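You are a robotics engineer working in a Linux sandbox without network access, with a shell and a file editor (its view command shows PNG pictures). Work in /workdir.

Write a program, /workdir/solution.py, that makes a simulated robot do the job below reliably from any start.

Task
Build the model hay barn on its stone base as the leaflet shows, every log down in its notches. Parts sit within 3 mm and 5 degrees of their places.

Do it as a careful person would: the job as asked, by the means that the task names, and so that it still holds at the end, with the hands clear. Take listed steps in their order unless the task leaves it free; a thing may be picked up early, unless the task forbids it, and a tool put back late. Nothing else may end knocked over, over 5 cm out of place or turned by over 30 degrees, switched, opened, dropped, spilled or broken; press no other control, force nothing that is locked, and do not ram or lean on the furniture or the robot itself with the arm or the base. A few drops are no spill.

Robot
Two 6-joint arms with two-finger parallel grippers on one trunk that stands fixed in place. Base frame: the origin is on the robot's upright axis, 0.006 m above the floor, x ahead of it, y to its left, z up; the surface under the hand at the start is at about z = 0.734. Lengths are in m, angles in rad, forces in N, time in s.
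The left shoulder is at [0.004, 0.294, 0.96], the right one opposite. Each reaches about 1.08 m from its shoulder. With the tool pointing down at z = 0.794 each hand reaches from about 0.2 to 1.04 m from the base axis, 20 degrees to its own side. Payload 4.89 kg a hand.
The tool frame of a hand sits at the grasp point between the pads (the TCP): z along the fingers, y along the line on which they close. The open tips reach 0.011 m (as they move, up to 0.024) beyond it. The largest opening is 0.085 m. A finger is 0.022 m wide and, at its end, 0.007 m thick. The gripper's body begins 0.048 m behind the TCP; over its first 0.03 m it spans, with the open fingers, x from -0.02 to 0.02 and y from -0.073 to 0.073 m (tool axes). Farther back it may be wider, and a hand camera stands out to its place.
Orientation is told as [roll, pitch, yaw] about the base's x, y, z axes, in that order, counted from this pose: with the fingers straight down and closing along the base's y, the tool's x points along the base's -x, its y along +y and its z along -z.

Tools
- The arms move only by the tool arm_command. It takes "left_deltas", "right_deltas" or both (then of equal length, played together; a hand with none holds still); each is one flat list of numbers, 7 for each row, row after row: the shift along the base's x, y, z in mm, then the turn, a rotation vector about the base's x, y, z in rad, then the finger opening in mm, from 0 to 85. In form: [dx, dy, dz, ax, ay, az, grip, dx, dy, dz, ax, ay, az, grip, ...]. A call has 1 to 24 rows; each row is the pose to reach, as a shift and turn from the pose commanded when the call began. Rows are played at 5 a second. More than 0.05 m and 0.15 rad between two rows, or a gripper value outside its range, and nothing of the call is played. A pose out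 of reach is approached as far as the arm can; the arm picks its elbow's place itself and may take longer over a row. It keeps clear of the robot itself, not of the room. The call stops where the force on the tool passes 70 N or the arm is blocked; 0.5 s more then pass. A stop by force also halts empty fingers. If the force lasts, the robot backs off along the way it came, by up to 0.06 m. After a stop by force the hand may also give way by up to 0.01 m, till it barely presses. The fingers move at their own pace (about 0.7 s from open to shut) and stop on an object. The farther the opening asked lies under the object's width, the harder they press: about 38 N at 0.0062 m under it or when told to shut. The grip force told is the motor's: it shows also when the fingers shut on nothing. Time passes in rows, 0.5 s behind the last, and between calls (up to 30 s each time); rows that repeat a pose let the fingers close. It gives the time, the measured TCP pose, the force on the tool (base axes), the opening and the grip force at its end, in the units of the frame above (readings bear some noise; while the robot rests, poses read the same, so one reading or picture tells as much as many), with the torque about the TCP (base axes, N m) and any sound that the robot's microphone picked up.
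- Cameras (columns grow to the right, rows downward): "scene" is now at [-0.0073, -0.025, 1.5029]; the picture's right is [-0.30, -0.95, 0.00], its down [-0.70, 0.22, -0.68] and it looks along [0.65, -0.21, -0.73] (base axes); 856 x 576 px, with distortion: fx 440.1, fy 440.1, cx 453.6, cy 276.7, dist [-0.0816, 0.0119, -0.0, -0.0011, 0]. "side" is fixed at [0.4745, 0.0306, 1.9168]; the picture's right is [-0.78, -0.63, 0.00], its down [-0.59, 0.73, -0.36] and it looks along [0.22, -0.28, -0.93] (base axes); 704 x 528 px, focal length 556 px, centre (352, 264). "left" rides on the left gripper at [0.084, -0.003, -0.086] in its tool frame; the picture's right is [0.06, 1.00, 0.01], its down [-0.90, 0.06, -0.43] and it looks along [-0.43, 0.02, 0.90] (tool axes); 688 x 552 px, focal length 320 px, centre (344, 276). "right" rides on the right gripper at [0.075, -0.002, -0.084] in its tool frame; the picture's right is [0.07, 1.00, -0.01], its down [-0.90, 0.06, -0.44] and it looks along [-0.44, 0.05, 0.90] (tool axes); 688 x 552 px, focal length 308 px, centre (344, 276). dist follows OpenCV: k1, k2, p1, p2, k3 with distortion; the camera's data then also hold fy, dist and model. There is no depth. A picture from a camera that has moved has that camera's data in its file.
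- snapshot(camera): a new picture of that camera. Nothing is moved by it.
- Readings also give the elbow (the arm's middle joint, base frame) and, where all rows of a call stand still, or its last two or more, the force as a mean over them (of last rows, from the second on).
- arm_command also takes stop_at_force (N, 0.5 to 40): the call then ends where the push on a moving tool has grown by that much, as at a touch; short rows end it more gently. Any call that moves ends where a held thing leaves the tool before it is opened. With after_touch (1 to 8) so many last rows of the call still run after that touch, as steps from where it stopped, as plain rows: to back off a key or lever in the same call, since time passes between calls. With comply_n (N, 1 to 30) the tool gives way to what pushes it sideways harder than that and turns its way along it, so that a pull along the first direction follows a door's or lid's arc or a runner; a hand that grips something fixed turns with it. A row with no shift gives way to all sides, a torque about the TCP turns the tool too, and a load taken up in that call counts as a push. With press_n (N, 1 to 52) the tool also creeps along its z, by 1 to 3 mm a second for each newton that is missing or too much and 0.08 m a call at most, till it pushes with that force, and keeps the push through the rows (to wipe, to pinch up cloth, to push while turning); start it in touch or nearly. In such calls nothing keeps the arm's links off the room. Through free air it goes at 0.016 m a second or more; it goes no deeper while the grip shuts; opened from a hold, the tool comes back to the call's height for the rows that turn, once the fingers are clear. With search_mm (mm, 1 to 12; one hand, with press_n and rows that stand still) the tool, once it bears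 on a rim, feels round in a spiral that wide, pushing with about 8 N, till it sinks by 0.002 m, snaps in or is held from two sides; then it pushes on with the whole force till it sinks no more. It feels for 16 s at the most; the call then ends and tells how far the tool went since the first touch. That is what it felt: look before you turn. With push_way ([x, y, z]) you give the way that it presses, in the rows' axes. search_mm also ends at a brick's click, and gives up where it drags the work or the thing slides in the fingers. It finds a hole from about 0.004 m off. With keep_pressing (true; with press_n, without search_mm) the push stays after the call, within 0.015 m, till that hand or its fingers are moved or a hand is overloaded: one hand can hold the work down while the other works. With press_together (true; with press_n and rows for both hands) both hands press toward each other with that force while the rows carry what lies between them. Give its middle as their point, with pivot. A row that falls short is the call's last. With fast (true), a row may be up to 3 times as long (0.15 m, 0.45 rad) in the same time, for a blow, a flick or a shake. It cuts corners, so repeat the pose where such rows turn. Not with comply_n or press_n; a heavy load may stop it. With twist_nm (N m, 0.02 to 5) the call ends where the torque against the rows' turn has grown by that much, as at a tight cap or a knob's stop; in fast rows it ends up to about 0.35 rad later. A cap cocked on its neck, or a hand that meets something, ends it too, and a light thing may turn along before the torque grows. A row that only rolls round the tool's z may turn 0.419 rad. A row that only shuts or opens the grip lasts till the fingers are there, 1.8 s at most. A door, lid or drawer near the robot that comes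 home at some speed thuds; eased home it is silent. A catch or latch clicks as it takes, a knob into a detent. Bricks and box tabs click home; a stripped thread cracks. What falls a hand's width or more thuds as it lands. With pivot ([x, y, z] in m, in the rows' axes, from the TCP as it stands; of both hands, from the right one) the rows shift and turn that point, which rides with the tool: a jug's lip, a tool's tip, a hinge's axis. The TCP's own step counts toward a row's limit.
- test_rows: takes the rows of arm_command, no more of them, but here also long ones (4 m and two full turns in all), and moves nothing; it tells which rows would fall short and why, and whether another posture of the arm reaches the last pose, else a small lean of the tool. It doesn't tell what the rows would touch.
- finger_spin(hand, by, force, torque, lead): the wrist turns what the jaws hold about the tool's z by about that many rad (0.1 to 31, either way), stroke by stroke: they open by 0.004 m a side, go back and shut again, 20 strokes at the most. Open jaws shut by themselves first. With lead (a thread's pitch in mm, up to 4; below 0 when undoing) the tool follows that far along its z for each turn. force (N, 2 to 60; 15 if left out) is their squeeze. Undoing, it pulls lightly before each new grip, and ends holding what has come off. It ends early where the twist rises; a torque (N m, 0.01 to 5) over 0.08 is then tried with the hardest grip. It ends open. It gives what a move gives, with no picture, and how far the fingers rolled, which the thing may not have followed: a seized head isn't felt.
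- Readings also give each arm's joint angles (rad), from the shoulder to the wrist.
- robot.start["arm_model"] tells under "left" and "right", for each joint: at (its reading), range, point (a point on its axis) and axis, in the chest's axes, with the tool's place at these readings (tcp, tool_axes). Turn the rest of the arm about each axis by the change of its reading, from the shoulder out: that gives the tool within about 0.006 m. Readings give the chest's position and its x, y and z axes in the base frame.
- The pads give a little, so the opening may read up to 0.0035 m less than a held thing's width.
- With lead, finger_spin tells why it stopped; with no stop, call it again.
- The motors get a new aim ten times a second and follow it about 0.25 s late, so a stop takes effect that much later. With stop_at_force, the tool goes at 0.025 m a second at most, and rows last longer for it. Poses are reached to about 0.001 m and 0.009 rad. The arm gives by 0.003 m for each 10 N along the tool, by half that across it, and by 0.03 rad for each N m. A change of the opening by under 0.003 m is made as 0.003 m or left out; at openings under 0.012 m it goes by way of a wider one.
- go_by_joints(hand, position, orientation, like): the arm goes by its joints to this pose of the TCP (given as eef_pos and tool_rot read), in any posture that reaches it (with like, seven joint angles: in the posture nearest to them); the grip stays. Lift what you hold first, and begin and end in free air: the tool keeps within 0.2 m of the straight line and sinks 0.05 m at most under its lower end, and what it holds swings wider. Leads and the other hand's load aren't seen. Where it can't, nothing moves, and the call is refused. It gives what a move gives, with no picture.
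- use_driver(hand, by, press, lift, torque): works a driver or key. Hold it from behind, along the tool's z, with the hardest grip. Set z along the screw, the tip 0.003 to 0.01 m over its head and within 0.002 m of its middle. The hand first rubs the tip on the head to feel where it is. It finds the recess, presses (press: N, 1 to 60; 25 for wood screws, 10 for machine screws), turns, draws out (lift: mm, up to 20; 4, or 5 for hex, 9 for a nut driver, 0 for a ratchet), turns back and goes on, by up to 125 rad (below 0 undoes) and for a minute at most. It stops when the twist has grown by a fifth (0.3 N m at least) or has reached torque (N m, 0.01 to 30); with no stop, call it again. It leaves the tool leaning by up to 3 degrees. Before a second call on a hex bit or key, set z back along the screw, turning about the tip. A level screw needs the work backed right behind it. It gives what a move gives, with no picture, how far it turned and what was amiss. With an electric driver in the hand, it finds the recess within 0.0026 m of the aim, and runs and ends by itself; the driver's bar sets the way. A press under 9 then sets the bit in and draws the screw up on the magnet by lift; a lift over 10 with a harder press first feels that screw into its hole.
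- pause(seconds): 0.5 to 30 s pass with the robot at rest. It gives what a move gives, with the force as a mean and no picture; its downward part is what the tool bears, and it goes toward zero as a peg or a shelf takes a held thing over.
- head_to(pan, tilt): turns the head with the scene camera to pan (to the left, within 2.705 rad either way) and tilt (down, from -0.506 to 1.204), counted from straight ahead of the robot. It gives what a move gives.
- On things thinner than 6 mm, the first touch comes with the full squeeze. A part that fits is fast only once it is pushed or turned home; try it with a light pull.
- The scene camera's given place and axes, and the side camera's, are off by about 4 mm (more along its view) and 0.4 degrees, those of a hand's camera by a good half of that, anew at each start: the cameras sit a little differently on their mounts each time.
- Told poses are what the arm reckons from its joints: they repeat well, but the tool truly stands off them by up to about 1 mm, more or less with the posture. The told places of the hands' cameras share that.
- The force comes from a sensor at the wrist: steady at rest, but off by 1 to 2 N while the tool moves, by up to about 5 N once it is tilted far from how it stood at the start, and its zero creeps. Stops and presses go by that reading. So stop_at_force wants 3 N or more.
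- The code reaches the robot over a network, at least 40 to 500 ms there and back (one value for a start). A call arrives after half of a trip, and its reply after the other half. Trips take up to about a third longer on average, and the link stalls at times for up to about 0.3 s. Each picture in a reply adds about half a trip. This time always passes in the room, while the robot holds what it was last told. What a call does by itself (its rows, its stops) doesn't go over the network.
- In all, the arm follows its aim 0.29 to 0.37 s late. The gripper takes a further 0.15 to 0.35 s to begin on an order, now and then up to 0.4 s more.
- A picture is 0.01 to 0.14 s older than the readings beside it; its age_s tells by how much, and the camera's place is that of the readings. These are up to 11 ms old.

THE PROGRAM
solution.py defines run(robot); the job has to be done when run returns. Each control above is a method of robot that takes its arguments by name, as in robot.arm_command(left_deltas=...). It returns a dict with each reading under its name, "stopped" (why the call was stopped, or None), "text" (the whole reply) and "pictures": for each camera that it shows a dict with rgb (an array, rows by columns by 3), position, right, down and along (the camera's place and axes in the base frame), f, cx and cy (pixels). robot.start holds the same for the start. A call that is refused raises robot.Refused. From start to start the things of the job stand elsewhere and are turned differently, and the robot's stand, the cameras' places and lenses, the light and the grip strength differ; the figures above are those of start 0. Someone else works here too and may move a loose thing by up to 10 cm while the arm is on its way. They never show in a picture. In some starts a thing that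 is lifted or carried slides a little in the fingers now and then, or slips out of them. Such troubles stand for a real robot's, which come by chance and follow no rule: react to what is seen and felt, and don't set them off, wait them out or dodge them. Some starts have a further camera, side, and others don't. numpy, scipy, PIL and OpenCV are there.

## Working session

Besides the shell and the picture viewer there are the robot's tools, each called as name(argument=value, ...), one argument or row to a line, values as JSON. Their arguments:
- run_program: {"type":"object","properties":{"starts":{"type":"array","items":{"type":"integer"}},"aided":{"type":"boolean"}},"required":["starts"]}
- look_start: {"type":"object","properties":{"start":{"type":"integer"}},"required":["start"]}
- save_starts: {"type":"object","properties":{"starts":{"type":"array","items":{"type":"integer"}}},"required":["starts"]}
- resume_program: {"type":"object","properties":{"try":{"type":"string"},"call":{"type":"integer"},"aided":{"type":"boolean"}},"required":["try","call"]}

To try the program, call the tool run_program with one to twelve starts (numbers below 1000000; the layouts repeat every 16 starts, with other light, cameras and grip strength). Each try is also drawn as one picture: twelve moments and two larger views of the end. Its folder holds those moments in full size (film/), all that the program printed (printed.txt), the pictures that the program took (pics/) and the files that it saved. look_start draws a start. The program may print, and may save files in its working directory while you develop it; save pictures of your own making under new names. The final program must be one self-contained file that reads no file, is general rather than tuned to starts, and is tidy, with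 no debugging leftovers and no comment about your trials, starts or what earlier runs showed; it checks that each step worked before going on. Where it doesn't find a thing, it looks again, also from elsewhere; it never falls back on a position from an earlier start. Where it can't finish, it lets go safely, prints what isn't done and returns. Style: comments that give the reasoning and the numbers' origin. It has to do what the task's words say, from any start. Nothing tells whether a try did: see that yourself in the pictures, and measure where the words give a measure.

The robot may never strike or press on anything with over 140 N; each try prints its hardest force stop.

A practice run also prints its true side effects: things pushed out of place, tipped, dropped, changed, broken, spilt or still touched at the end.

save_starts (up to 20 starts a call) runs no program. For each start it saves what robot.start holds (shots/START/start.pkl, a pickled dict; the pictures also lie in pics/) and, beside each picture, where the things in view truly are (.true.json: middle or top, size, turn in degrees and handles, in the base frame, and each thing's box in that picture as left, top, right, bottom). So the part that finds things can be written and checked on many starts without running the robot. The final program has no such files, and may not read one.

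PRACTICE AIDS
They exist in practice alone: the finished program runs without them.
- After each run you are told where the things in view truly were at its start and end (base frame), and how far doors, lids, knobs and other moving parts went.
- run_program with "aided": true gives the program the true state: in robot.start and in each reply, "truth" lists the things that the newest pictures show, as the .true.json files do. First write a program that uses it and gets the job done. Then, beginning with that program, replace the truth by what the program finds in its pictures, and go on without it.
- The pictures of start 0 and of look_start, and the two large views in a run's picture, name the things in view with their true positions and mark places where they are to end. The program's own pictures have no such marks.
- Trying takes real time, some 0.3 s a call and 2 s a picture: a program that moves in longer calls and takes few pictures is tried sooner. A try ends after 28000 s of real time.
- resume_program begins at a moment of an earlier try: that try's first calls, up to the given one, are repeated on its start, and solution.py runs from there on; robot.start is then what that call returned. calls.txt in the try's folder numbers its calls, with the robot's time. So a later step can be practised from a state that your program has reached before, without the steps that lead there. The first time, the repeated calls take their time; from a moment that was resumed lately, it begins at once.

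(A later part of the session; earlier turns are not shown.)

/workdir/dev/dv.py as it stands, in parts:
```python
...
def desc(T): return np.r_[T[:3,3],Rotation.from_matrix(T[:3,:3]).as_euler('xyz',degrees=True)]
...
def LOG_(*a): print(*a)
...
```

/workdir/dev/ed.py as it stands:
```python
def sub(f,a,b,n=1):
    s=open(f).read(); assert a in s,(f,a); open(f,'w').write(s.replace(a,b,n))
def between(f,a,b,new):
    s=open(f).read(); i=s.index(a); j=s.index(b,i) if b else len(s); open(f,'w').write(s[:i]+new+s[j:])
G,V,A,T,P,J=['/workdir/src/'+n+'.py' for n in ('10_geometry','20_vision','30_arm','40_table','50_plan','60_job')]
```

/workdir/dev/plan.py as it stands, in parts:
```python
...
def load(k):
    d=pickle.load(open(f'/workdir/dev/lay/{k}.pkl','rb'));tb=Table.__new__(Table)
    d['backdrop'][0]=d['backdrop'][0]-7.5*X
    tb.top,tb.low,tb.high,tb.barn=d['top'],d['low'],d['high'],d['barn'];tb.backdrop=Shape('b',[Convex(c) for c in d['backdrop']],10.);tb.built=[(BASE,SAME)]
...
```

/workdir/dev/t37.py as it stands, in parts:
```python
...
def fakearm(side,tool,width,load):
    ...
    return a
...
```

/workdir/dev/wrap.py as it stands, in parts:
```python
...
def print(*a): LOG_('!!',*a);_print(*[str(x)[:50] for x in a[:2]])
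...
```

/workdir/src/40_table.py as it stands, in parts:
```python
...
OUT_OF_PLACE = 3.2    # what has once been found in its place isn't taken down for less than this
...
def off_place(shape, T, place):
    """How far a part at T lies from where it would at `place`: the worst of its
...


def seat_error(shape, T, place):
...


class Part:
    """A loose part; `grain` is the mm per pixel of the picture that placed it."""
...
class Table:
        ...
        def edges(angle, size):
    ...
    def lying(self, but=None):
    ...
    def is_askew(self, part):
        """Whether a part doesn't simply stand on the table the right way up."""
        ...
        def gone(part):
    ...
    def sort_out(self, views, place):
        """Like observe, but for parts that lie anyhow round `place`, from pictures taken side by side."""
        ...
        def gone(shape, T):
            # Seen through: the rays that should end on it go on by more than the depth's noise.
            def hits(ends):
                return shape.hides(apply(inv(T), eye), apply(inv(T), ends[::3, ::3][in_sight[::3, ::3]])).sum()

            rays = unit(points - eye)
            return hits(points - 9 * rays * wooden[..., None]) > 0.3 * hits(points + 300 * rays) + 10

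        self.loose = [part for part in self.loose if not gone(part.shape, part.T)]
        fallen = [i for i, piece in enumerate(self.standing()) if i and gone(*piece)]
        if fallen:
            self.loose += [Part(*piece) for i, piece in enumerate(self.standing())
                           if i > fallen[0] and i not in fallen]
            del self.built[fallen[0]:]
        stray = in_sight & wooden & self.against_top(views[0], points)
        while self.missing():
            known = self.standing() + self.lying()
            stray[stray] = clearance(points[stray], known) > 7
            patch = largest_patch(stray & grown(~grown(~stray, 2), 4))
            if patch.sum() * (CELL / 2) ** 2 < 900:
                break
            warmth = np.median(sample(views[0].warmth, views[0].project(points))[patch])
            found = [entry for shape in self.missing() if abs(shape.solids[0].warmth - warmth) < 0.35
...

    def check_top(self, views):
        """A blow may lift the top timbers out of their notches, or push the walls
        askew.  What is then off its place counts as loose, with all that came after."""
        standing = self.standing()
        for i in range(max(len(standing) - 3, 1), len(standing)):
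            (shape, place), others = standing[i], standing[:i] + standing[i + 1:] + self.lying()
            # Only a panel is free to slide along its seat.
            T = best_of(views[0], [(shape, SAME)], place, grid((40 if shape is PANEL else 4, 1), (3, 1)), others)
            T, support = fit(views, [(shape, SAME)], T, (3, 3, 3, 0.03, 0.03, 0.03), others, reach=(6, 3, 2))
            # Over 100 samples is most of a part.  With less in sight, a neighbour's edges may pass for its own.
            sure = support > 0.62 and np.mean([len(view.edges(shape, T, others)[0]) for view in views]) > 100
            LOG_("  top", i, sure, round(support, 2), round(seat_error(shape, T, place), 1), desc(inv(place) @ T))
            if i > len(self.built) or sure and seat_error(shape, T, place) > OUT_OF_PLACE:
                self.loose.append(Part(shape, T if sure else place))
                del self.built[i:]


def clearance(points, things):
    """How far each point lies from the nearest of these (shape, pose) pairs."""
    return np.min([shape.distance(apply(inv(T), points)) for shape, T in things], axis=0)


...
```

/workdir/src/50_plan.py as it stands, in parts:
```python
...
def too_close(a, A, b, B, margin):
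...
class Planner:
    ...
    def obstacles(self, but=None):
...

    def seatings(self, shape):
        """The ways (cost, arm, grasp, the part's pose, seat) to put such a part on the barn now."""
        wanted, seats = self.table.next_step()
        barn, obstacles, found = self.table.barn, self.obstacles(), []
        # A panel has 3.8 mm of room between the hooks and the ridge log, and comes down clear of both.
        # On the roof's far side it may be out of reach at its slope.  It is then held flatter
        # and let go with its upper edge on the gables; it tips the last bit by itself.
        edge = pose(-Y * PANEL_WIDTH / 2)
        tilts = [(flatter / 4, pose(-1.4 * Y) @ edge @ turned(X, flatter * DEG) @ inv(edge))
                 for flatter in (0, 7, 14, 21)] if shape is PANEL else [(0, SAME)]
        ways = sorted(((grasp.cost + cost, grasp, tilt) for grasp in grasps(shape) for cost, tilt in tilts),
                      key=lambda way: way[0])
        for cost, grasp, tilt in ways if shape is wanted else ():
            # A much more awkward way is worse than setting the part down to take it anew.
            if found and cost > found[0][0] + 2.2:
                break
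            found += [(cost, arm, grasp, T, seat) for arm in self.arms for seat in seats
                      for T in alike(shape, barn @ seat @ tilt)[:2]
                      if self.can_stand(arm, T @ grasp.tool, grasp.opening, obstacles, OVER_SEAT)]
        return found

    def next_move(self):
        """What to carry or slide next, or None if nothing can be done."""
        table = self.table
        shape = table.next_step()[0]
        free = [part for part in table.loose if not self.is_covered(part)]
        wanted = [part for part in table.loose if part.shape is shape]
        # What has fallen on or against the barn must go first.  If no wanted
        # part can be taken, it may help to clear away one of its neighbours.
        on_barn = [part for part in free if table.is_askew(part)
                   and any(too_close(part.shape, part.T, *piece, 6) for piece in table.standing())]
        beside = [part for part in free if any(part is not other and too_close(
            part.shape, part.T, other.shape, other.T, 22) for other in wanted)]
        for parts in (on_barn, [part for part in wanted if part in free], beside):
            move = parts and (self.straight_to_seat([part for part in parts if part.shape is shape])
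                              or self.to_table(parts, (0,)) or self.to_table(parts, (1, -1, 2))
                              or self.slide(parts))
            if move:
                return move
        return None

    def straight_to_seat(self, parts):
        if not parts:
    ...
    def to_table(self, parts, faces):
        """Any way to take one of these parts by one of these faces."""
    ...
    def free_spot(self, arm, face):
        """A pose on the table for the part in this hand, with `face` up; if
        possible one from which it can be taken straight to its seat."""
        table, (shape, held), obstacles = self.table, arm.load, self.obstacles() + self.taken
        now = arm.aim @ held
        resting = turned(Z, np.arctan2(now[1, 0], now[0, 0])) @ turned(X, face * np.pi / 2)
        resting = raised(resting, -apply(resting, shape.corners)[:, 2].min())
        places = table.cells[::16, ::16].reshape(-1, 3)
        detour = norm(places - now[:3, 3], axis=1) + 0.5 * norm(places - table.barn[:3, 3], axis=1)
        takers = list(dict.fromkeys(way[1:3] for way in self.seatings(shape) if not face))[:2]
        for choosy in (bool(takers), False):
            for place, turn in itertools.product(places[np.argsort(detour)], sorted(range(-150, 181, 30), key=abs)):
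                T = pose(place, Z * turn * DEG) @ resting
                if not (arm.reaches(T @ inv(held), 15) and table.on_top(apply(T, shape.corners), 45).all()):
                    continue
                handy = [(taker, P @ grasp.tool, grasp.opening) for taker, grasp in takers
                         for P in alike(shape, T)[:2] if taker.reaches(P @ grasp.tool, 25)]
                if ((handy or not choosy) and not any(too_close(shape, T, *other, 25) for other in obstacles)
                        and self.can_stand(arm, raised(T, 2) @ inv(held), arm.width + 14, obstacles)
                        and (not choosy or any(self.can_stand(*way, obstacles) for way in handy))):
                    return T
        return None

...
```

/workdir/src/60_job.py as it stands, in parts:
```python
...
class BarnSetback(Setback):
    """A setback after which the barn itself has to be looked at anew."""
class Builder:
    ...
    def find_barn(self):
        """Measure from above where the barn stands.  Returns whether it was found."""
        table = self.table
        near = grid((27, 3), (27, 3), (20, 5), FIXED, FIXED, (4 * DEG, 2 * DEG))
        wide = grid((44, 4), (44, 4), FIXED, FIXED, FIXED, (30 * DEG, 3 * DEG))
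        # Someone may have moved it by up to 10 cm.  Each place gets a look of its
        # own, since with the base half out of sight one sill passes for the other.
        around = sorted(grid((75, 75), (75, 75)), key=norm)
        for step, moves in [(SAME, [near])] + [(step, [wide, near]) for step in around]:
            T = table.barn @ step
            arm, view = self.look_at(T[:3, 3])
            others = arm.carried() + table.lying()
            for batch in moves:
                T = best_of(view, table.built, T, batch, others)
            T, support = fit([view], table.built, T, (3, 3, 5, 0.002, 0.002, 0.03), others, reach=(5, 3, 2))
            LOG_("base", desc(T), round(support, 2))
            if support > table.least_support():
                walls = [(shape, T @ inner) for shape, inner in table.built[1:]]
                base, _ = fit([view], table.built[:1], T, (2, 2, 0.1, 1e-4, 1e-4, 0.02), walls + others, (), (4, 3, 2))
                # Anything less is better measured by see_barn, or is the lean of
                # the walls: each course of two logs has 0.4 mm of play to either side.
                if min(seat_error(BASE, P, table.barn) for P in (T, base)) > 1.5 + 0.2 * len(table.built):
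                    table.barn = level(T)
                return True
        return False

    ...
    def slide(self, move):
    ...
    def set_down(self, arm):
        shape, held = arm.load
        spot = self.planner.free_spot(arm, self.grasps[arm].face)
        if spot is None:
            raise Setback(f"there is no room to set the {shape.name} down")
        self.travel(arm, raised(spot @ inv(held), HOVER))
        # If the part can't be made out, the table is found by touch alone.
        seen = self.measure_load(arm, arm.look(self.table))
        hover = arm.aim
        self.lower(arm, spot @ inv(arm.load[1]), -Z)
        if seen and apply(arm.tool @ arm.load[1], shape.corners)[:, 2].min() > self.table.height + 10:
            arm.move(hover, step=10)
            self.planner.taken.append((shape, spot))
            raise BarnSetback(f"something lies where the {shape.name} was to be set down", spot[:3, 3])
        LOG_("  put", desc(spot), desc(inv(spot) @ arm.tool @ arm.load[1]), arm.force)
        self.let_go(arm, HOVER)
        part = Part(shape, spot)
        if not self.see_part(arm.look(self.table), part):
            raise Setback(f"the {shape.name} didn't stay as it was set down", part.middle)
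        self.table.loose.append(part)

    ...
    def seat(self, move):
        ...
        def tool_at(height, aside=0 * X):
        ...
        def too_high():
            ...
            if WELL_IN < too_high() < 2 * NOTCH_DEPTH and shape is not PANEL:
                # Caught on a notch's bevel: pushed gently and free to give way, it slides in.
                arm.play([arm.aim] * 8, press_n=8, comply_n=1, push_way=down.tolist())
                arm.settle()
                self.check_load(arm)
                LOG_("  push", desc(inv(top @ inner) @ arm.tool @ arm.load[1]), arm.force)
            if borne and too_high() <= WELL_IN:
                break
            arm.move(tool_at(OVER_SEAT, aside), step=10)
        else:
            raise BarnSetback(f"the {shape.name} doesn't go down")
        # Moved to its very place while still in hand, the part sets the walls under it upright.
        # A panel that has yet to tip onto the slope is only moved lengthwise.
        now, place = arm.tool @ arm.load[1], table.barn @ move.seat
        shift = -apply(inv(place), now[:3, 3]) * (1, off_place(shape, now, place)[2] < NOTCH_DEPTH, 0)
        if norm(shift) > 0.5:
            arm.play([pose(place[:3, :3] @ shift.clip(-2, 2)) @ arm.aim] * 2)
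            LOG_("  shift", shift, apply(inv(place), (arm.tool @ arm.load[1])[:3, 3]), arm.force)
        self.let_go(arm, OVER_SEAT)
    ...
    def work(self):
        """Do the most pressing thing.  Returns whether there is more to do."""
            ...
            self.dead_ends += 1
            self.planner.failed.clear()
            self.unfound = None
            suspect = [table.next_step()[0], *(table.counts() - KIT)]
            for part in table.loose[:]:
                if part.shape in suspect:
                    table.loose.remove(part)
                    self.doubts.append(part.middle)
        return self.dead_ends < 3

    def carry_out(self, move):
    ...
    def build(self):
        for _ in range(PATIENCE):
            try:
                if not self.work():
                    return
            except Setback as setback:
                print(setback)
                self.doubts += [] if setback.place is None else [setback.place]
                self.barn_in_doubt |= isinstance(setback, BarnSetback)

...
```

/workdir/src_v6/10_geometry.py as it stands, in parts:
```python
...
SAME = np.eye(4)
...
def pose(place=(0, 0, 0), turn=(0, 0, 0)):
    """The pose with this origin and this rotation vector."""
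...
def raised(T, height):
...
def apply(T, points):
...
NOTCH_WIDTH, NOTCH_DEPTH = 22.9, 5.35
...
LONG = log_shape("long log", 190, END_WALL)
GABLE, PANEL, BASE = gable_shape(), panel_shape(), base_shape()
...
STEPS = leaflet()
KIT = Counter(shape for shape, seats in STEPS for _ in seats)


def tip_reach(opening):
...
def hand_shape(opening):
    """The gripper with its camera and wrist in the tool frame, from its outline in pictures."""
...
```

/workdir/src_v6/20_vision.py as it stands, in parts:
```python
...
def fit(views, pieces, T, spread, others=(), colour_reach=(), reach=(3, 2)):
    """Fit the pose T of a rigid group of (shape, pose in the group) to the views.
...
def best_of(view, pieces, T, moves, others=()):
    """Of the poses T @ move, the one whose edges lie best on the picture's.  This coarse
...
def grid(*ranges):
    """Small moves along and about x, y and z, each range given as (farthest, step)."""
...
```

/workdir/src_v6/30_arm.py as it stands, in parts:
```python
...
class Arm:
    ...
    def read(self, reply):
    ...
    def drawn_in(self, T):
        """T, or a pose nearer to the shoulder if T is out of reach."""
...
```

```bash
cd /workdir; cat > /tmp/e.py <<'E'
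exec(open('/workdir/dev/ed.py').read())
between(T,'''        fallen = [i for i, piece in enumerate(self.standing())''','''        stray = in_sight & wooden''','''        # Where glare hides the grain the depth errs, so a timber has fallen only if its edges are gone too.
        fallen = [i for i, piece in enumerate(self.standing())
                  if i and gone(*piece) and self.measure_built(views, i) is None]
        if fallen:
            self.loose += [Part(*piece) for i, piece in enumerate(self.standing())
                           if i > fallen[0] and i not in fallen]
            del self.built[fallen[0]:]
''')
between(T,'''    def check_top(self, views):''','''

def clearance(''','''    def measure_built(self, views, index):
        """The pose of one of the barn's pieces, or None if the views don't show it in or near its seat."""
        others = self.standing() + self.lying()
        shape, place = others.pop(index)
        # Only a panel is free to slide along its seat.
        T = best_of(views[0], [(shape, SAME)], place, grid((40 if shape is PANEL else 4, 1), (3, 1)), others)
        T, support = fit(views, [(shape, SAME)], T, (3, 3, 3, 0.03, 0.03, 0.03), others, reach=(6, 3, 2))
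        # Over 100 samples is most of a part.  With less in sight, a neighbour's edges may pass for its own.
        in_sight = np.mean([len(view.edges(shape, T, others)[0]) for view in views]) > 100
        LOG_("  top", index, in_sight, round(support, 2), round(seat_error(shape, T, place), 1), desc(inv(place) @ T))
        return T if in_sight and support > (0.62 if shape is PANEL else 0.72) else None

    def check_top(self, views):
        """A blow may lift the top timbers out of their notches, or push the walls
        askew.  What has to be laid again counts as loose, with all that came after."""
        standing = self.standing()
        seen = {i: self.measure_built(views, i) for i in range(max(len(standing) - 3, 1), len(standing))}
        for i, T in seen.items():
            shape, place = standing[i]
            T = place if T is None else T
            # Leaning walls are set upright by the next timber that is laid, and the last one is the ridge log.
            error = seat_error(shape, T, place) if i >= RIDGE else off_place(shape, T, place)[2]
            if error > OUT_OF_PLACE or i > len(self.built):
                self.loose.append(Part(shape, T))
                del self.built[i:]
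''')
sub(G,'''KIT = Counter(shape for shape, seats in STEPS for _ in seats)
''','''KIT = Counter(shape for shape, seats in STEPS for _ in seats)
RIDGE = sum(KIT.values()) - KIT[PANEL]   # the ridge log's number, if the base has 0
''')
sub(P,'''        barn, obstacles, found = self.table.barn, self.obstacles(), []
''','''        barn, obstacles, found = self.table.barn, self.obstacles(), []
        seats = [seat for seat in seats if not any(too_close(wanted, raised(barn @ seat, lift), *other, 0)
                                                   for lift in (3, OVER_SEAT) for other in self.table.lying())]
''')
between(P,'''        on_barn = [part for part in free''','''        beside = ''','''        on_barn = [part for part in free if self.is_on_barn(part)]
''')
sub(P,'''    def seatings(self, shape):''','''    def is_on_barn(self, part):
        """Whether a part leans against the barn or lies on it, perhaps with other loose parts between."""
        return self.table.is_askew(part) and any(too_close(part.shape, raised(part.T, -sunk), *piece, 6)
                                                 for sunk in range(0, 100, 20) for piece in self.table.standing())

    def seatings(self, shape):''')
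between(P,'''            move = parts and (self.straight_to_seat''','''            if move:
                return move
        return None

    def straight''','''            move = self.straight_to_seat([part for part in parts if part.shape is shape])
            # While no seat can be got at, it is no use to shift what lies on the table.
            if parts and not move and (parts is on_barn or self.seatings(shape)):
                move = self.to_table(parts, (0,)) or self.to_table(parts, (1, -1, 2)) or self.slide(parts)
''')
sub(P,'''        resting = raised(resting, -apply(resting, shape.corners)[:, 2].min())
''','''        # If the part has slid deep into the fingers, it is their tips that come to the table first.
        hand = apply(inv(held), hand_shape(round(arm.width + 14)).corners)
        resting = raised(resting, -apply(resting, np.vstack([shape.corners, hand]))[:, 2].min())
''')
sub(J,'''        if seen and apply(arm.tool @ arm.load[1], shape.corners)[:, 2].min() > self.table.height + 10:''',
'''        if seen and apply(arm.tool @ arm.load[1] - spot, shape.corners)[:, 2].min() > 10:''')
sub(J,'''        if spot is None:
''','''        if spot is None:
            self.dead_ends += 1
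''')
sub(J,'''        return self.dead_ends < 3
''','''        return True
''')
sub(J,'''                if not self.work():''','''                if self.dead_ends >= 3 or not self.work():''')
sub(J,'''                break
            arm.move(tool_at(OVER_SEAT, aside), step=10)
''','''                break
            if too_high() > 3 * NOTCH_DEPTH:
                # Higher than it would lie even beside its notches.
                arm.move(arm.drawn_in(raised(arm.aim, OVER_SEAT)), step=10)
                raise BarnSetback(f"something lies where the {shape.name} belongs")
            arm.move(tool_at(OVER_SEAT, aside), step=10)
''')
E
python /tmp/e.py; cat > dev/t56.py <<'E'
import sys
sys.argv=sys.argv[:1]
exec(open('/workdir/dev/t43.py').read().split('n=0;tt')[0])
np.set_printoptions(precision=1)
def nm(tb):
    arms=[fakearm(s,None,85,None) for s in ('left','right')];m=Planner(tb,arms).next_move()
    print('  ->',len(tb.built),m and (m.part.shape.name,desc(inv(tb.barn)@m.part.T),m.grasp.params,m.seat is not None))
for run,i in (('035_start473',109),('035_start474',96)): nm(rec(run,i)[1])
for run,last in (('035_start473',104),('035_start474',78),('035_start474',95),('032_start451',157)):
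    print(run,last);R=[rec(run,i) for i in range(last-4,last+1)];tb=R[4][1];tb.sort_out([r[0] for r in R],tb.barn[:3,3]);nm(tb)
v,tb,d=rec('035_start473',113)
a=fakearm(d['side'],d['tool'],d['opening'],(LONG,pose(-Z*8)@d['load'][1]));o=fakearm('left',None,85,None)
print(desc(Planner(tb,[o,a]).free_spot(a,0)),tb.height)
E
OMP_NUM_THREADS=1 python dev/t56.py
```

```text
  -> 11 ('gable', array([-43.8,  28.3, 100.4,   0.3,  -0.2, -90.5]), (0, 0, 0, 0), False)
  -> 11 ('gable', array([-47.5, -18.6, 115.3,  95.9,  -5.6,  43.7]), (1, -12, 0, 0), False)
035_start473 104
  stray 8674 0.68 [('gable', array([ 602.2, -247.2,  839.1,    0.3,   -0.2,  -15.7]), 0.9)]
  top 11 True 0.87 3.3 [-2.9 -1.3  0.1 -0.   0.9  0.3]
  top 12 True 0.82 2.8 [ 2.4  0.9  0.5 -1.1 -0.1 -0.1]
  top 13 True 0.94 3.6 [ 1.4 -3.2  0.4 -0.4  0.2 -0.1]
  -> 14 ('gable', array([-43.8,  28.3, 100.4,   0.3,  -0.2, -90.5]), (0, 0, 0, 0), True)
035_start474 78
  stray 17059 0.87 None
  top 10 False 0.82 2.4 [-1.   0.3  0.1  0.5  0.1 -2. ]
  top 11 True 0.7 3.6 [ 1.9 -0.1  0.1  0.2  0.  -2.3]
  top 12 True 0.58 9.9 [ 1.  -7.6  4.2 -0.5  4.9  1.1]
  -> 13 ('gable', array([187.9, 462.7,  -0.5,  -0.4,   0.1, 155.2]), (0, 0, 0, 0), True)
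035_start474 95
  top 11 True 0.42 6.0 [ 3.9  3.9 -1.3 -0.4 -4.  -0. ]
  stray 17924 0.86 [('gable', array([570.2,  32.1, 845.6,  95.3,  -5.6,  56.5]), np.float64(0.9))]
  stray 3371 0.99 [('long log', array([605.4, 104.2, 829.7,  89.2,   0.1,  11. ]), 0.93)]
  top 8 False 0.64 5.0 [ 1.   1.4  2.1 -0.3 -2.5 -0.4]
  top 9 False 0.85 3.9 [-2.7  0.5  0.7  0.5 -0.8 -2.1]
  top 10 False 0.9 3.2 [-1.8  0.  -0.5  1.1  0.8 -2.5]
  -> 11 ('gable', array([-47.5, -18.6, 115.3,  95.9,  -5.6,  43.7]), (1, -12, 0, 0), False)
032_start451 157
  top 13 True 0.92 3.3 [-2.6 -0.9  0.8 -0.1  0.1 -0.8]
  top 14 True 0.95 5.9 [-1.1  4.9  4.5  7.1 -0.2 -1.4]
  top 15 True 0.89 6.2 [ 0.9 -0.8  3.4  0.1  2.4 -1.4]
  -> 14 ('long log', array([  0.9,  -0.8, 126. ,   0.1,   2.4,  -1.4]), (0, 0, 0, 0), False)
[ 729.3 -375.5  752.6    0.     0.    75. ] 738.6380354142403
```

```bash
cd /workdir && ls && cat mk.sh mkfinal.sh && wc -l src/*.py && cat dev/slip4.py
```

```text
__pycache__
dev
final_v1.py
ls_start.py
mk.sh
mkfinal.sh
mont.py
pics
plot_layouts.py
runs
shots
solution.py
src
src_v1
src_v2
src_v3
src_v4
src_v5
src_v6
start0
v
cat src/*.py dev/wrap.py $1 > solution.py; python -m py_compile solution.py; date
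cat src/*.py | grep -v LOG_ > solution.py; python -m py_compile solution.py; date
   325 src/10_geometry.py
   271 src/20_vision.py
   181 src/30_arm.py
   404 src/40_table.py
   375 src/50_plan.py
   543 src/60_job.py
  2099 total

# dev only: opens the fingers part way through some carries
_g0=_Spy.__getattr__;_S=dict(rng=None,arm=None,n=0)
_go=Builder.go
def _go2(self,arm,goal,opening=None):
    if _S['rng'] is None:_S['rng']=np.random.default_rng(int(abs(self.robot.start['left_eef_pos'][1])*1e4)+SEED)
    _S['arm']=(arm,self.table) if arm.load and len(self.table.built)>=13+0.8*_S['n'] and norm((goal-self.table.barn)[:2,3])<110 and _S['rng'].random()<PSLIP and _S['n']<NSLIP else None
    try: return _go(self,arm,goal,opening)
    finally:_S['arm']=None
Builder.go=_go2
def _g1(s,k):
    f=_g0(s,k)
    if k!='arm_command' or not _S['arm']: return f
    def g(**kw):
        arm,tb=_S['arm'];key=arm.side+'_deltas';rows=np.reshape(kw[key],(-1,7));_S['arm']=None;_S['n']+=1
        k=int(_S['rng'].integers(int(len(rows)*LATE),max(len(rows)-2,int(len(rows)*LATE)+1)));rows=rows[:k+3];rows[k:,6]=min(arm.width+25,85)
        f(**{key:rows.ravel().tolist()});d=f(**{key:[0]*7*2});d['stopped']='forced';LOG_('FORCED',k);return d
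    return g
_Spy.__getattr__=_g1
SEED,PSLIP,NSLIP,LATE=23,0.7,5,0.65
```

```bash
cd /workdir && cat src/10_geometry.py src/30_arm.py
```

```text
"""Build the model hay barn on its stone base.

The leaflet asks for three rounds of two short and two long logs, then the two
gables, the ridge log and the two roof panels.

Every thing is located by fitting the edges of a model of it to the pictures:
first roughly with the head's camera, then from near with those of the hands.
A part is measured just before it is taken, again in the fingers, and once more
over its seat, in one picture with the timbers that it goes on, so that the
errors of arm and camera cancel.  It is lowered by touch, and counts as built
only when a further picture shows it down in its notches.  What has been moved
or has slipped out is looked for anew, and taken up however it lies.
"""

import itertools
from collections import Counter
from contextlib import suppress
from functools import cached_property, lru_cache

import cv2
import numpy as np
from numpy.linalg import inv, norm
from scipy.ndimage import gaussian_filter1d
from scipy.spatial import ConvexHull, cKDTree
from scipy.spatial.transform import Rotation

X, Y, Z = np.eye(3)
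SAME = np.eye(4)
DEG = np.pi / 180


# --------------------------------------------------------------------------
# Poses and solids.  Lengths are in mm, angles in rad, poses 4 x 4 matrices.
# --------------------------------------------------------------------------

def pose(place=(0, 0, 0), turn=(0, 0, 0)):
    """The pose with this origin and this rotation vector."""
    T = np.eye(4)
    T[:3, :3] = cv2.Rodrigues(np.asarray(turn, float))[0]
    T[:3, 3] = place
    return T


def turned(axis, angle):
    return pose(turn=axis * angle)


def raised(T, height):
    return pose(Z * height) @ T


def apply(T, points):
    return points @ T[:3, :3].T + T[:3, 3]


def turn_between(A, B):
    """Rotation vector (base axes) that turns pose A into pose B."""
    return Rotation.from_matrix(B[:3, :3] @ A[:3, :3].T).as_rotvec()


def unit(v):
    return v / (norm(v, axis=-1, keepdims=True) + 1e-12)


def along(place, direction):
    """The pose at this place with x along this direction and y level."""
    T, across = pose(place), unit(np.cross(Z, direction))
    T[:3, :3] = np.column_stack([direction, across, np.cross(direction, across)])
    return T


def level(T):
    return along(T[:3, 3], unit(T[:3, 0] * (1, 1, 0)))


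class Convex:
    """The convex hull of some corners, with its faces' planes and its plain edges.
    Its warmth is its colour on the scale that View uses."""

    def __init__(self, corners, warmth=1.0):
        self.corners, self.warmth = np.array(corners, float), warmth
        hull = ConvexHull(self.corners)
        self.faces = np.unique(hull.equations.round(5) + 0.0, axis=0)
        normals = hull.equations[:, :3]
        self.edges = [np.delete(hull.simplices[i], k)
                      for (i, k), j in np.ndenumerate(hull.neighbors)
                      if i < j and normals[i] @ normals[j] < np.cos(20 * DEG)]


def prism(axis, ends, polygon, warmth=1.0):
    """A convex polygon drawn out along the x, y or z axis (0, 1, 2)."""
    return Convex(np.vstack([np.insert(np.array(polygon, float), axis, end, axis=1)
                             for end in ends]), warmth)


def block(xs, ys, zs, warmth=1.0):
    return Convex(list(itertools.product(xs, ys, zs)), warmth)


class Shape:
    """A union of convex solids, with sample points along the edges that the union really has."""

    def __init__(self, name, solids, spacing=3.0):
        self.name, self.solids = name, solids
        most = max(len(s.faces) for s in solids)
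        self.faces = np.array([np.resize(s.faces, (most, 4)) for s in solids])
        self.corners = np.vstack([s.corners for s in solids])
        self.low, self.high = self.corners.min(0), self.corners.max(0)
        self.middle = (self.low + self.high) / 2
        self.radius = norm(self.high - self.middle)
        self.half_length = self.high[0]
        points, tangents = [], []
        for solid in solids:
            for a, b in solid.corners[np.array(solid.edges)]:
                # Long edges get fewer samples per mm: the short ones alone fix a log lengthwise.
                length = norm(b - a)
                n = int(min(length, 20 + length / 3) / spacing)
                points.append(a + np.outer((np.arange(n) + 0.5) / n, b - a))
                tangents.append(np.tile(unit(b - a), (n, 1)))
        points, tangents = np.vstack(points), np.vstack(tangents)
        # A small ring round a seam lies half in the solid; round a true edge it doesn't.
        u = unit(np.cross(tangents, [0.31, 0.57, 0.76]))
        angles = np.arange(48) * np.pi / 24
        ring = (u[:, None] * np.cos(angles)[:, None]
                + np.cross(tangents, u)[:, None] * np.sin(angles)[:, None])
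        inside = self.distance((points[:, None] + 0.1 * ring).reshape(-1, 3)).reshape(-1, 48) < 1e-4
        share = inside.mean(1)
        keep = (abs(share - 0.5) > 0.07) & (share < 0.95)
        for _, twin in cKDTree(points).query_pairs(0.3):
            keep[twin] = False
        self.points, self.tangents = points[keep], tangents[keep]
        self.inward = unit((ring * inside[..., None]).sum(1))[keep]
        self.half_wedge = np.pi * share[keep]

    def distance(self, points):
        """How far points lie outside (a little too low near corners); negative inside."""
        heights = points @ self.faces[..., :3].reshape(-1, 3).T + self.faces[..., 3].ravel()
        return heights.reshape(len(points), *self.faces.shape[:2]).max(2).min(1)

    def hides(self, eye, points):
        """Which points the solid hides from the eye (all in the shape's own frame)."""
        hidden = np.zeros(len(points), bool)
        rays = points - eye + 1e-9
        a, b = (self.low - eye) / rays, (self.high - eye) / rays
        near = np.flatnonzero(np.minimum(a, b).max(1) < np.minimum(np.maximum(a, b).min(1), 1))
        if len(near):
            # Shrunk by 0.1 mm, so that a face doesn't hide its own edges.
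            height = self.faces[..., :3] @ eye + self.faces[..., 3] + 0.1
            slope = (rays[near] @ self.faces[..., :3].reshape(-1, 3).T).reshape(-1, *height.shape)
            t = -height / (slope + 1e-12)
            enter = np.where(slope < 0, t, 0).max(2)
            leave = np.where(slope >= 0, t, 1).min(2)
            hidden[near] = (enter < leave).any(1)
        return hidden


class Wires:
    """Bare straight edges, which can be fitted to a picture like a Shape."""

    def __init__(self, segments):
        a, b = np.array(segments, float).transpose(1, 0, 2)
        self.points = np.vstack([a + t * (b - a) for t in np.arange(0.05, 1, 0.1)])
        self.tangents = np.tile(unit(b - a), (10, 1))
        self.inward, self.half_wedge = 0 * self.points, np.zeros(len(self.points))

    def hides(self, eye, points):
        return np.zeros(len(points), bool)


# --------------------------------------------------------------------------
# The kit.  Sizes are measured on the parts.  Each part has x along its length
# and z = 0 at its underside, and looks the same after half a turn about z.
# --------------------------------------------------------------------------

LOG, CHAMFER = 22.0, 4.0          # a log's width and height, and what is cut off its long edges
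NOTCH_WIDTH, NOTCH_DEPTH = 22.9, 5.35
BEVEL_WIDTH, BEVEL_DEPTH = 1.0, 1.7   # at the rim of a log's or a sill's notch
END_WALL, SIDE_WALL = 66.0, 44.0  # the walls' middle lines, from the barn's middle
PLATE_TOP, SILL_TOP = 15.8, 32.2
GABLE_TOP, HOOK_HEIGHT = 44.2, 9.0
ROOF_SLOPE = 22 * DEG
EAVE = np.array([85.0, 14.3])     # on a gable: the corner between its slope and its hook
BOARD_TOP, POLE_TOP, POLE_WIDTH, PANEL_WIDTH = 6.0, 19.6, 12.0, 76.0
SLATE, GREY, PALE_WOOD = 0.2, 0.42, 0.76   # warmth, where the table has 0 and a log 1


def notched_bar(half_length, notch):
    """The stretches of a bar along x: (full ones, notched ones)."""
    inner, outer = notch - NOTCH_WIDTH / 2, notch + NOTCH_WIDTH / 2
    return ([(-half_length, -outer), (-inner, inner), (outer, half_length)],
            [(-outer, -inner), (inner, outer)])


def log_shape(name, length, notch):
    def octagon(x, sunk, cut):
        w, h = LOG / 2, LOG / 2 - sunk
        return [(x, i * y, LOG / 2 + j * z) for i in (-1, 1) for j in (-1, 1)
                for y, z in ((w, h - cut), (w - cut, h))]

    full, necks = notched_bar(length / 2, notch)
    bodies = [Convex(octagon(a, BEVEL_DEPTH, CHAMFER) + octagon(a + BEVEL_WIDTH, 0, CHAMFER)
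                     + octagon(b - BEVEL_WIDTH, 0, CHAMFER) + octagon(b, BEVEL_DEPTH, CHAMFER))
              for a, b in full]
    return Shape(name, bodies + [Convex(octagon(a, NOTCH_DEPTH, 1) + octagon(b, NOTCH_DEPTH, 1))
                                 for a, b in necks])


def gable_height(x):
    return min(EAVE[1] + (EAVE[0] - abs(x)) * np.tan(ROOF_SLOPE), GABLE_TOP)


def gable_shape():
    n, h = NOTCH_WIDTH / 2, LOG / 2
    up = np.array([np.sin(ROOF_SLOPE), np.cos(ROOF_SLOPE)])
    stretches = [(n, SIDE_WALL - n, 0), (SIDE_WALL - n, SIDE_WALL + n, NOTCH_DEPTH),
                 (SIDE_WALL + n, EAVE[0], 0)]
    half = [[(a, foot), (b, foot), (b, gable_height(b)), (a, gable_height(a))] for a, b, foot in stretches]
    half.append([(EAVE[0], 0), (95, 0), (95, gable_height(95) + HOOK_HEIGHT / up[1]),
                 EAVE + HOOK_HEIGHT * up, EAVE])
    return Shape("gable", [block((-n, n), (-h, h), (0, GABLE_TOP - NOTCH_DEPTH), PALE_WOOD)]
                 + [prism(1, (-h, h), np.array(p) * (side, 1), PALE_WOOD)
                    for p in half for side in (-1, 1)])


def panel_shape():
    w, p = PANEL_WIDTH / 2, POLE_WIDTH / 2
    return Shape("roof panel", [block((-107.5, 107.5), (-w, w), (0, BOARD_TOP), GREY),
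                                block((-100, 100), (-p, p), (BOARD_TOP, POLE_TOP))])


def base_shape():
    def tapered(xs, ys, levels, warmth):
        """A block that is drawn in on all sides by so much at each height."""
        return Convex([(x, y, z) for z, inset in levels for x in (xs[0] + inset, xs[1] - inset)
                       for y in (ys[0] + inset, ys[1] - inset)], warmth)

    full, notches = notched_bar(95, END_WALL)
    # The plate's rim is rounded.  The edge is put where a camera above it sees the outline.
    solids = [tapered((-125, 125), (-90, 90), [(1, 0.5), (14.1, 0.3), (PLATE_TOP, 10)], SLATE)]
    for y in (-SIDE_WALL, SIDE_WALL):
        ys, foot = (y - LOG / 2, y + LOG / 2), (PLATE_TOP, 0)
        solids += [tapered(xs, ys, [foot, (SILL_TOP - BEVEL_DEPTH, 0), (SILL_TOP, BEVEL_WIDTH)], GREY) for xs in full]
        solids += [tapered(xs, ys, [foot, (SILL_TOP - NOTCH_DEPTH, 0.7)], GREY) for xs in np.add(notches, (-0.7, 0.7))]
    return Shape("stone base", solids)


SHORT = log_shape("short log", 140, SIDE_WALL)
LONG = log_shape("long log", 190, END_WALL)
GABLE, PANEL, BASE = gable_shape(), panel_shape(), base_shape()
LOGS = SHORT, LONG
HALF_TURN = turned(Z, np.pi)


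def rolled(shape, angle):
    """A turn of a part about its own long axis."""
    return pose(shape.middle) @ turned(X, angle) @ pose(-shape.middle)


def alike(shape, T=SAME):
    """The poses in which a part looks as it does at T.  A log is notched above and below."""
    poses = [T, T @ HALF_TURN]
    return poses + [P @ rolled(shape, np.pi) for P in poses if shape in LOGS]


def leaflet():
    """The leaflet's steps in their order: (shape, its seats in the barn's frame).
    Each course sinks into the one below by the depth of both their notches."""
    def pair(T):
        return [T, HALF_TURN @ T]

    steps, top = [], SILL_TOP
    for shape in [SHORT, LONG] * 3 + [GABLE]:
        z = top - 2 * NOTCH_DEPTH
        steps.append((shape, pair(pose((0, SIDE_WALL, z)) if shape is LONG
                                  else pose((END_WALL, 0, z), Z * np.pi / 2))))
        top = z + shape.high[2]
    steps.append((LONG, [pose(Z * (top - 2 * NOTCH_DEPTH))]))
    # A panel lies on the gables' slopes with its lower edge against their hooks.
    eave = pose((0, EAVE[0], z + EAVE[1]), -X * ROOF_SLOPE)
    return steps + [(PANEL, pair(eave @ pose(-Y * PANEL_WIDTH / 2)))]


STEPS = leaflet()
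KIT = Counter(shape for shape, seats in STEPS for _ in seats)
RIDGE = sum(KIT.values()) - KIT[PANEL]   # the ridge log's number, if the base has 0


def tip_reach(opening):
    """How far the fingertips stand out beyond the TCP (felt on a table top)."""
    return float(np.interp(opening, [12, 22, 30, 40, 60, 85], [24.5, 24.2, 23.7, 22.5, 19, 11]))


@lru_cache(maxsize=None)
def hand_shape(opening):
    """The gripper with its camera and wrist in the tool frame, from its outline in pictures."""
    gap, tip = opening / 2, tip_reach(opening)
    elbow = 62 + opening / 8
    solids = [block((-16, 16), (-42, 42), (-100, -66)), block((-16, 16), (-24, 24), (-66, -48)),
              block((-38, 38), (-38, 38), (-200, -98)), block((-56, -28), (-18, 18), (-120, -80)),
              block((55, 102), (-18, 18), (-125, -82)), block((-52, 52), (-52, 52), (-300, -190))]
    for s in (-1, 1):
        def across(points):
            return np.array(points) * (s, 1)
        solids += [
            block((-11, 11), (s * gap, s * (gap + 7.5)), (tip - 7, tip)),
            block((-11, 11), (s * gap, s * (gap + 13.5)), (tip - 39, tip - 7)),
            prism(0, (-14, 14), across([(gap, tip - 39), (gap + 14, tip - 39), (gap + 30, tip - 46),
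                                      (gap + 32, tip - 60), (gap, tip - 60)])),
            prism(0, (-20, 20), across([(gap, tip - 60), (gap + 14, tip - 60), (20, -84), (6, -84)])),
            prism(0, (-12, 12), across([(gap + 18, tip - 50), (gap + 30, tip - 46),
                                      (elbow, tip - 97), (elbow - 12, tip - 103)]))]
    return Shape("hand", solids, spacing=4.0)


def pad_edges(opening):
    """What a hand's camera sees of its two pads: the light strip on the near side
    (three edges), and the far edge and the tip of the gripping face."""
    gap, tip = opening / 2, tip_reach(opening)
    root = tip - 37.5
    one = np.array([[(11, gap + 1.3, root), (11, gap + 1.3, tip - 4)],
                    [(11, gap + 6.5, root), (11, gap + 6.5, tip - 8)],
                    [(11, gap + 1.8, root), (11, gap + 6.0, root)],
                    [(-11, gap, root), (-11, gap, tip - 4)],
                    [(-7, gap, tip), (7, gap, tip)]])
    return Wires(np.vstack([one, one * (1, -1, 1)]))


# --------------------------------------------------------------------------
# One arm: its reach, its moves and its camera
# --------------------------------------------------------------------------

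# Link lengths as robot.start["arm_model"] tells them.
WRIST_OFFSET, WRIST_LINK, HAND_LENGTH = 134.0, 100.0, 242.0
MAX_STRETCH = 806.0   # shoulder to forearm's end; 817 would be the singular, straight elbow
MAX_ROLL = 2.85       # the last joint ends at 3.05


class Arm:
    def __init__(self, robot, side):
        self.robot, self.side = robot, side
        self.sign = 1 if side == "left" else -1
        start = robot.start
        self.shoulder = 1000 * np.add(start["chest position"], start["arm_model"][side]["point"][0])
        # Where the tool truly is, from its told place: a shift in the base's axes, and one in its own.
        self.offset, self.runout = np.zeros(3), np.zeros(3)
        self.read(start)
        self.aim, self.opening = self.tool, min(self.width, 85.0)
        self.mount = self.told_mount = inv(self.tool) @ camera_pose(self.snapshot())
        self.colours = None
        # Here the hand is out of the other's way and leaves the head a view of the table.
        self.rest = self.tool_pose((400, 380 if side == "left" else -560, 1080))
        self.load = None   # (shape, its pose in the tool frame)

    def read(self, reply):
        told = pose(np.asarray(reply[self.side + "_eef_pos"]) * 1000)
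        turn = Rotation.from_euler("xyz", reply[self.side + "_tool_rot"])
        told[:3, :3] = turn.as_matrix() @ np.diag([-1.0, 1.0, -1.0])
        self.tool = self.corrected(told)
        self.width = 1000 * reply[self.side + "_grip_width"]
        self.force = np.asarray(reply.get(self.side + "_mean force", reply[self.side + "_contact_force"]))  # LOG_

    def corrected(self, told):
        return pose(self.offset) @ told @ pose(self.runout)

    def carried(self):
        """The load, if any, in a list of (shape, pose in the base frame)."""
        return [(self.load[0], self.tool @ self.load[1])] if self.load else []

    def wrist(self, place, pointing):
        """For a TCP place and tool axis: the forearm's end, the corner of the
        wrist, and the direction from that corner to the tool's axis."""
        centre = place - HAND_LENGTH * pointing
        dx, dy, _ = centre - self.shoulder
        heading = np.arctan2(dy, dx) + self.sign * np.arcsin(min(WRIST_OFFSET / np.hypot(dx, dy), 1))
        left = np.array([-np.sin(heading), np.cos(heading), 0])
        outward = unit(np.cross(pointing, left))
        corner = centre - WRIST_LINK * outward
        return corner + self.sign * WRIST_OFFSET * left, corner, outward

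    def strain(self, T):
        """How far a tool pose stretches the arm, and the last joint's angle
        there, which is 0 with the camera on the shoulder's side."""
        forearm, _, outward = self.wrist(T[:3, 3], T[:3, 2])
        return norm(forearm - self.shoulder), np.arctan2(outward @ T[:3, 1], -outward @ T[:3, 0])

    def reaches(self, T, spare=0.0):
        stretch, roll = self.strain(T)
        return stretch < MAX_STRETCH - spare and abs(roll) < MAX_ROLL

    def tool_pose(self, place, pointing=-Z, roll=0.0):
        T = pose(place)
        x = -self.wrist(T[:3, 3], pointing)[2]
        T[:3, :3] = np.column_stack([x, np.cross(pointing, x), pointing])
        return T @ turned(Z, roll)

    def drawn_in(self, T):
        """T, or a pose nearer to the shoulder if T is out of reach."""
        inward = unit((self.shoulder - T[:3, 3]) * (1, 1, 0))
        while self.strain(T)[0] > MAX_STRETCH:
            T = self.tool_pose(T[:3, 3] + 5 * inward, T[:3, 2], self.strain(T)[1])
        return T

    def viewpoint(self, point, height, back):
        """A tool pose `height` over a point and `back` toward the shoulder, which has
        the point in the part of the picture that the fingers leave free."""
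        T = self.tool_pose(point + Z * height + back * unit((self.shoulder - point) * (1, 1, 0)))
        for _ in range(8):
            T = self.drawn_in(T)
            # That part lies round a ray that leans from the tool's z a little toward the fingers.
            ray = unit(point - (T @ self.mount)[:3, 3])
            T = self.tool_pose(T[:3, 3], unit(T[:3, 2] + 0.5 * (ray - unit(T[:3, 2] - 0.27 * T[:3, 0]))))
        return self.drawn_in(T)

    def line(self, A, B, step=40.0):
        """Tool poses from A to B.  The last joint's angle is blended as such,
        so that the hand turns the way round which that joint can go."""
        roll_a, roll_b = self.strain(A)[1], self.strain(B)[1]
        n = max(1, int(np.ceil(norm(B[:3, 3] - A[:3, 3]) / step)))
        while True:
            poses = []
            for t in np.arange(1, n + 1) / n:
                mix = (1 - t) * A + t * B
                poses.append(self.tool_pose(mix[:3, 3], unit(mix[:3, 2]), (1 - t) * roll_a + t * roll_b))
            turn = max(norm(turn_between(a, b)) for a, b in zip([A] + poses, poses))
            if turn < 0.14:   # a row may turn by 0.15
                return poses
            n = int(n * turn / 0.14) + 1

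    def play(self, poses, opening=None, **options):
        """Go through the poses, one to a row.  Returns whether the arm got to the end."""
        self.opening = self.opening if opening is None else opening
        for first in range(0, len(poses), 24):
            chunk = poses[first:first + 24]
            rows = [[*apply(T - self.aim, -self.runout), *turn_between(self.aim, T), self.opening] for T in chunk]
            reply = self.robot.arm_command(**{self.side + "_deltas": np.ravel(rows).tolist()}, **options)
            self.reply = reply  # LOG_
            self.read(reply)
            self.aim = chunk[-1]
            if reply["stopped"]:
                self.aim = min(chunk, key=lambda T: norm(T - self.tool))
                self.settle()
                return False
        return True

    def settle(self):
        """Rows count from the pose last commanded, which the robot changes by itself at a stop
        or in a press.  With no load on the arm, that pose lies this near to the measured one."""
        shift = (self.aim - self.tool)[:3, 3].clip(-0.6, 0.6)
        self.aim = pose(turn=turn_between(self.tool, self.aim).clip(-0.005, 0.005)) @ self.tool
        self.aim[:3, 3] = self.tool[:3, 3] + shift

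    def follow(self, poses, opening=None, **options):
        """Like play, for a move that ends in free air; the repeated row lets the arm, which lags, come to rest."""
        arrived = self.play([*poses, poses[-1]], opening, **options)
        LOG_("      gap", desc(inv(self.aim) @ self.tool)) if arrived else 0
        self.settle()
        return arrived and norm(self.tool - poses[-1]) < 12

    def move(self, T, step=40.0, opening=None, **options):
        return self.follow(self.line(self.aim, T, step), opening, **options)

    def grip(self, opening):
        self.play([self.aim] * 3, opening)

    def snapshot(self):
        return self.robot.snapshot(camera=self.side)["pictures"][self.side]

    def look(self, table):
        picture = self.snapshot()
        self.tool = self.corrected(camera_pose(picture) @ inv(self.told_mount))
        where = dict(picture=picture, camera=self.tool @ self.mount, tool=self.tool, opening=self.width)
        self.colours = self.colours or View(**where).colours(table.cells)
        return View(colours=self.colours, **where)

    def calibrate_on_fingers(self):
        """The camera sits some mm off its told place.  The open fingers are a target
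        whose place is known exactly: where they seem to be gives that error."""
        picture = self.snapshot()
        view, pads = View(picture, self.told_mount), [(pad_edges(self.width), SAME)]
        seen = best_of(view, pads, SAME, grid((8, 1), (8, 1), (8, 1)))
        seen, support = fit([view], pads, seen, (3, 3, 3, 0.003, 0.003, 0.003), reach=(3, 2, 2))
        if support > 0.8:
            self.mount = inv(seen) @ self.told_mount
        return support > 0.8

    def calibrate_on_base(self, matches, base):
        """The fingers are too near to tell a turn of the camera from a shift.  Pictures of the base
        from two heights, with the hand rolled between them, agree only if that is right too.
        Returns the base's pose as this arm then sees it, and how far the hand is off its roll axis."""
        def error(x):
            return pose((*x[6:8], 0), (*x[8:], 0))

        def misses(x):
            T, back = nudged(base, x), inv(error(x))
            return np.concatenate([m.misses(m.view.tool @ back @ inv(m.view.tool) @ T) for m in matches])

        x, spread = np.zeros(10), (3, 3, 3, 1e-5, 1e-5, 0.01, 0.5, 0.5, 0.005, 0.005)
        for cutoff in (30, 4, 1.6):
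            x = solve(misses, np.concatenate([m.weight for m in matches]), spread, cutoff, x)
        LOG_("calibrated", self.side, len(matches), x[:3], x[6:8], (x[8:] / DEG * 10), np.median(abs(misses(x))).round(2))
        self.mount = pose(turn=(*x[8:], 0)) @ self.mount
        return nudged(base, x), error(x)[:3, 3]

    def correct(self, offset, runout):
        self.offset, self.runout = offset, runout
        self.aim, self.tool = self.corrected(self.aim), self.corrected(self.tool)
```

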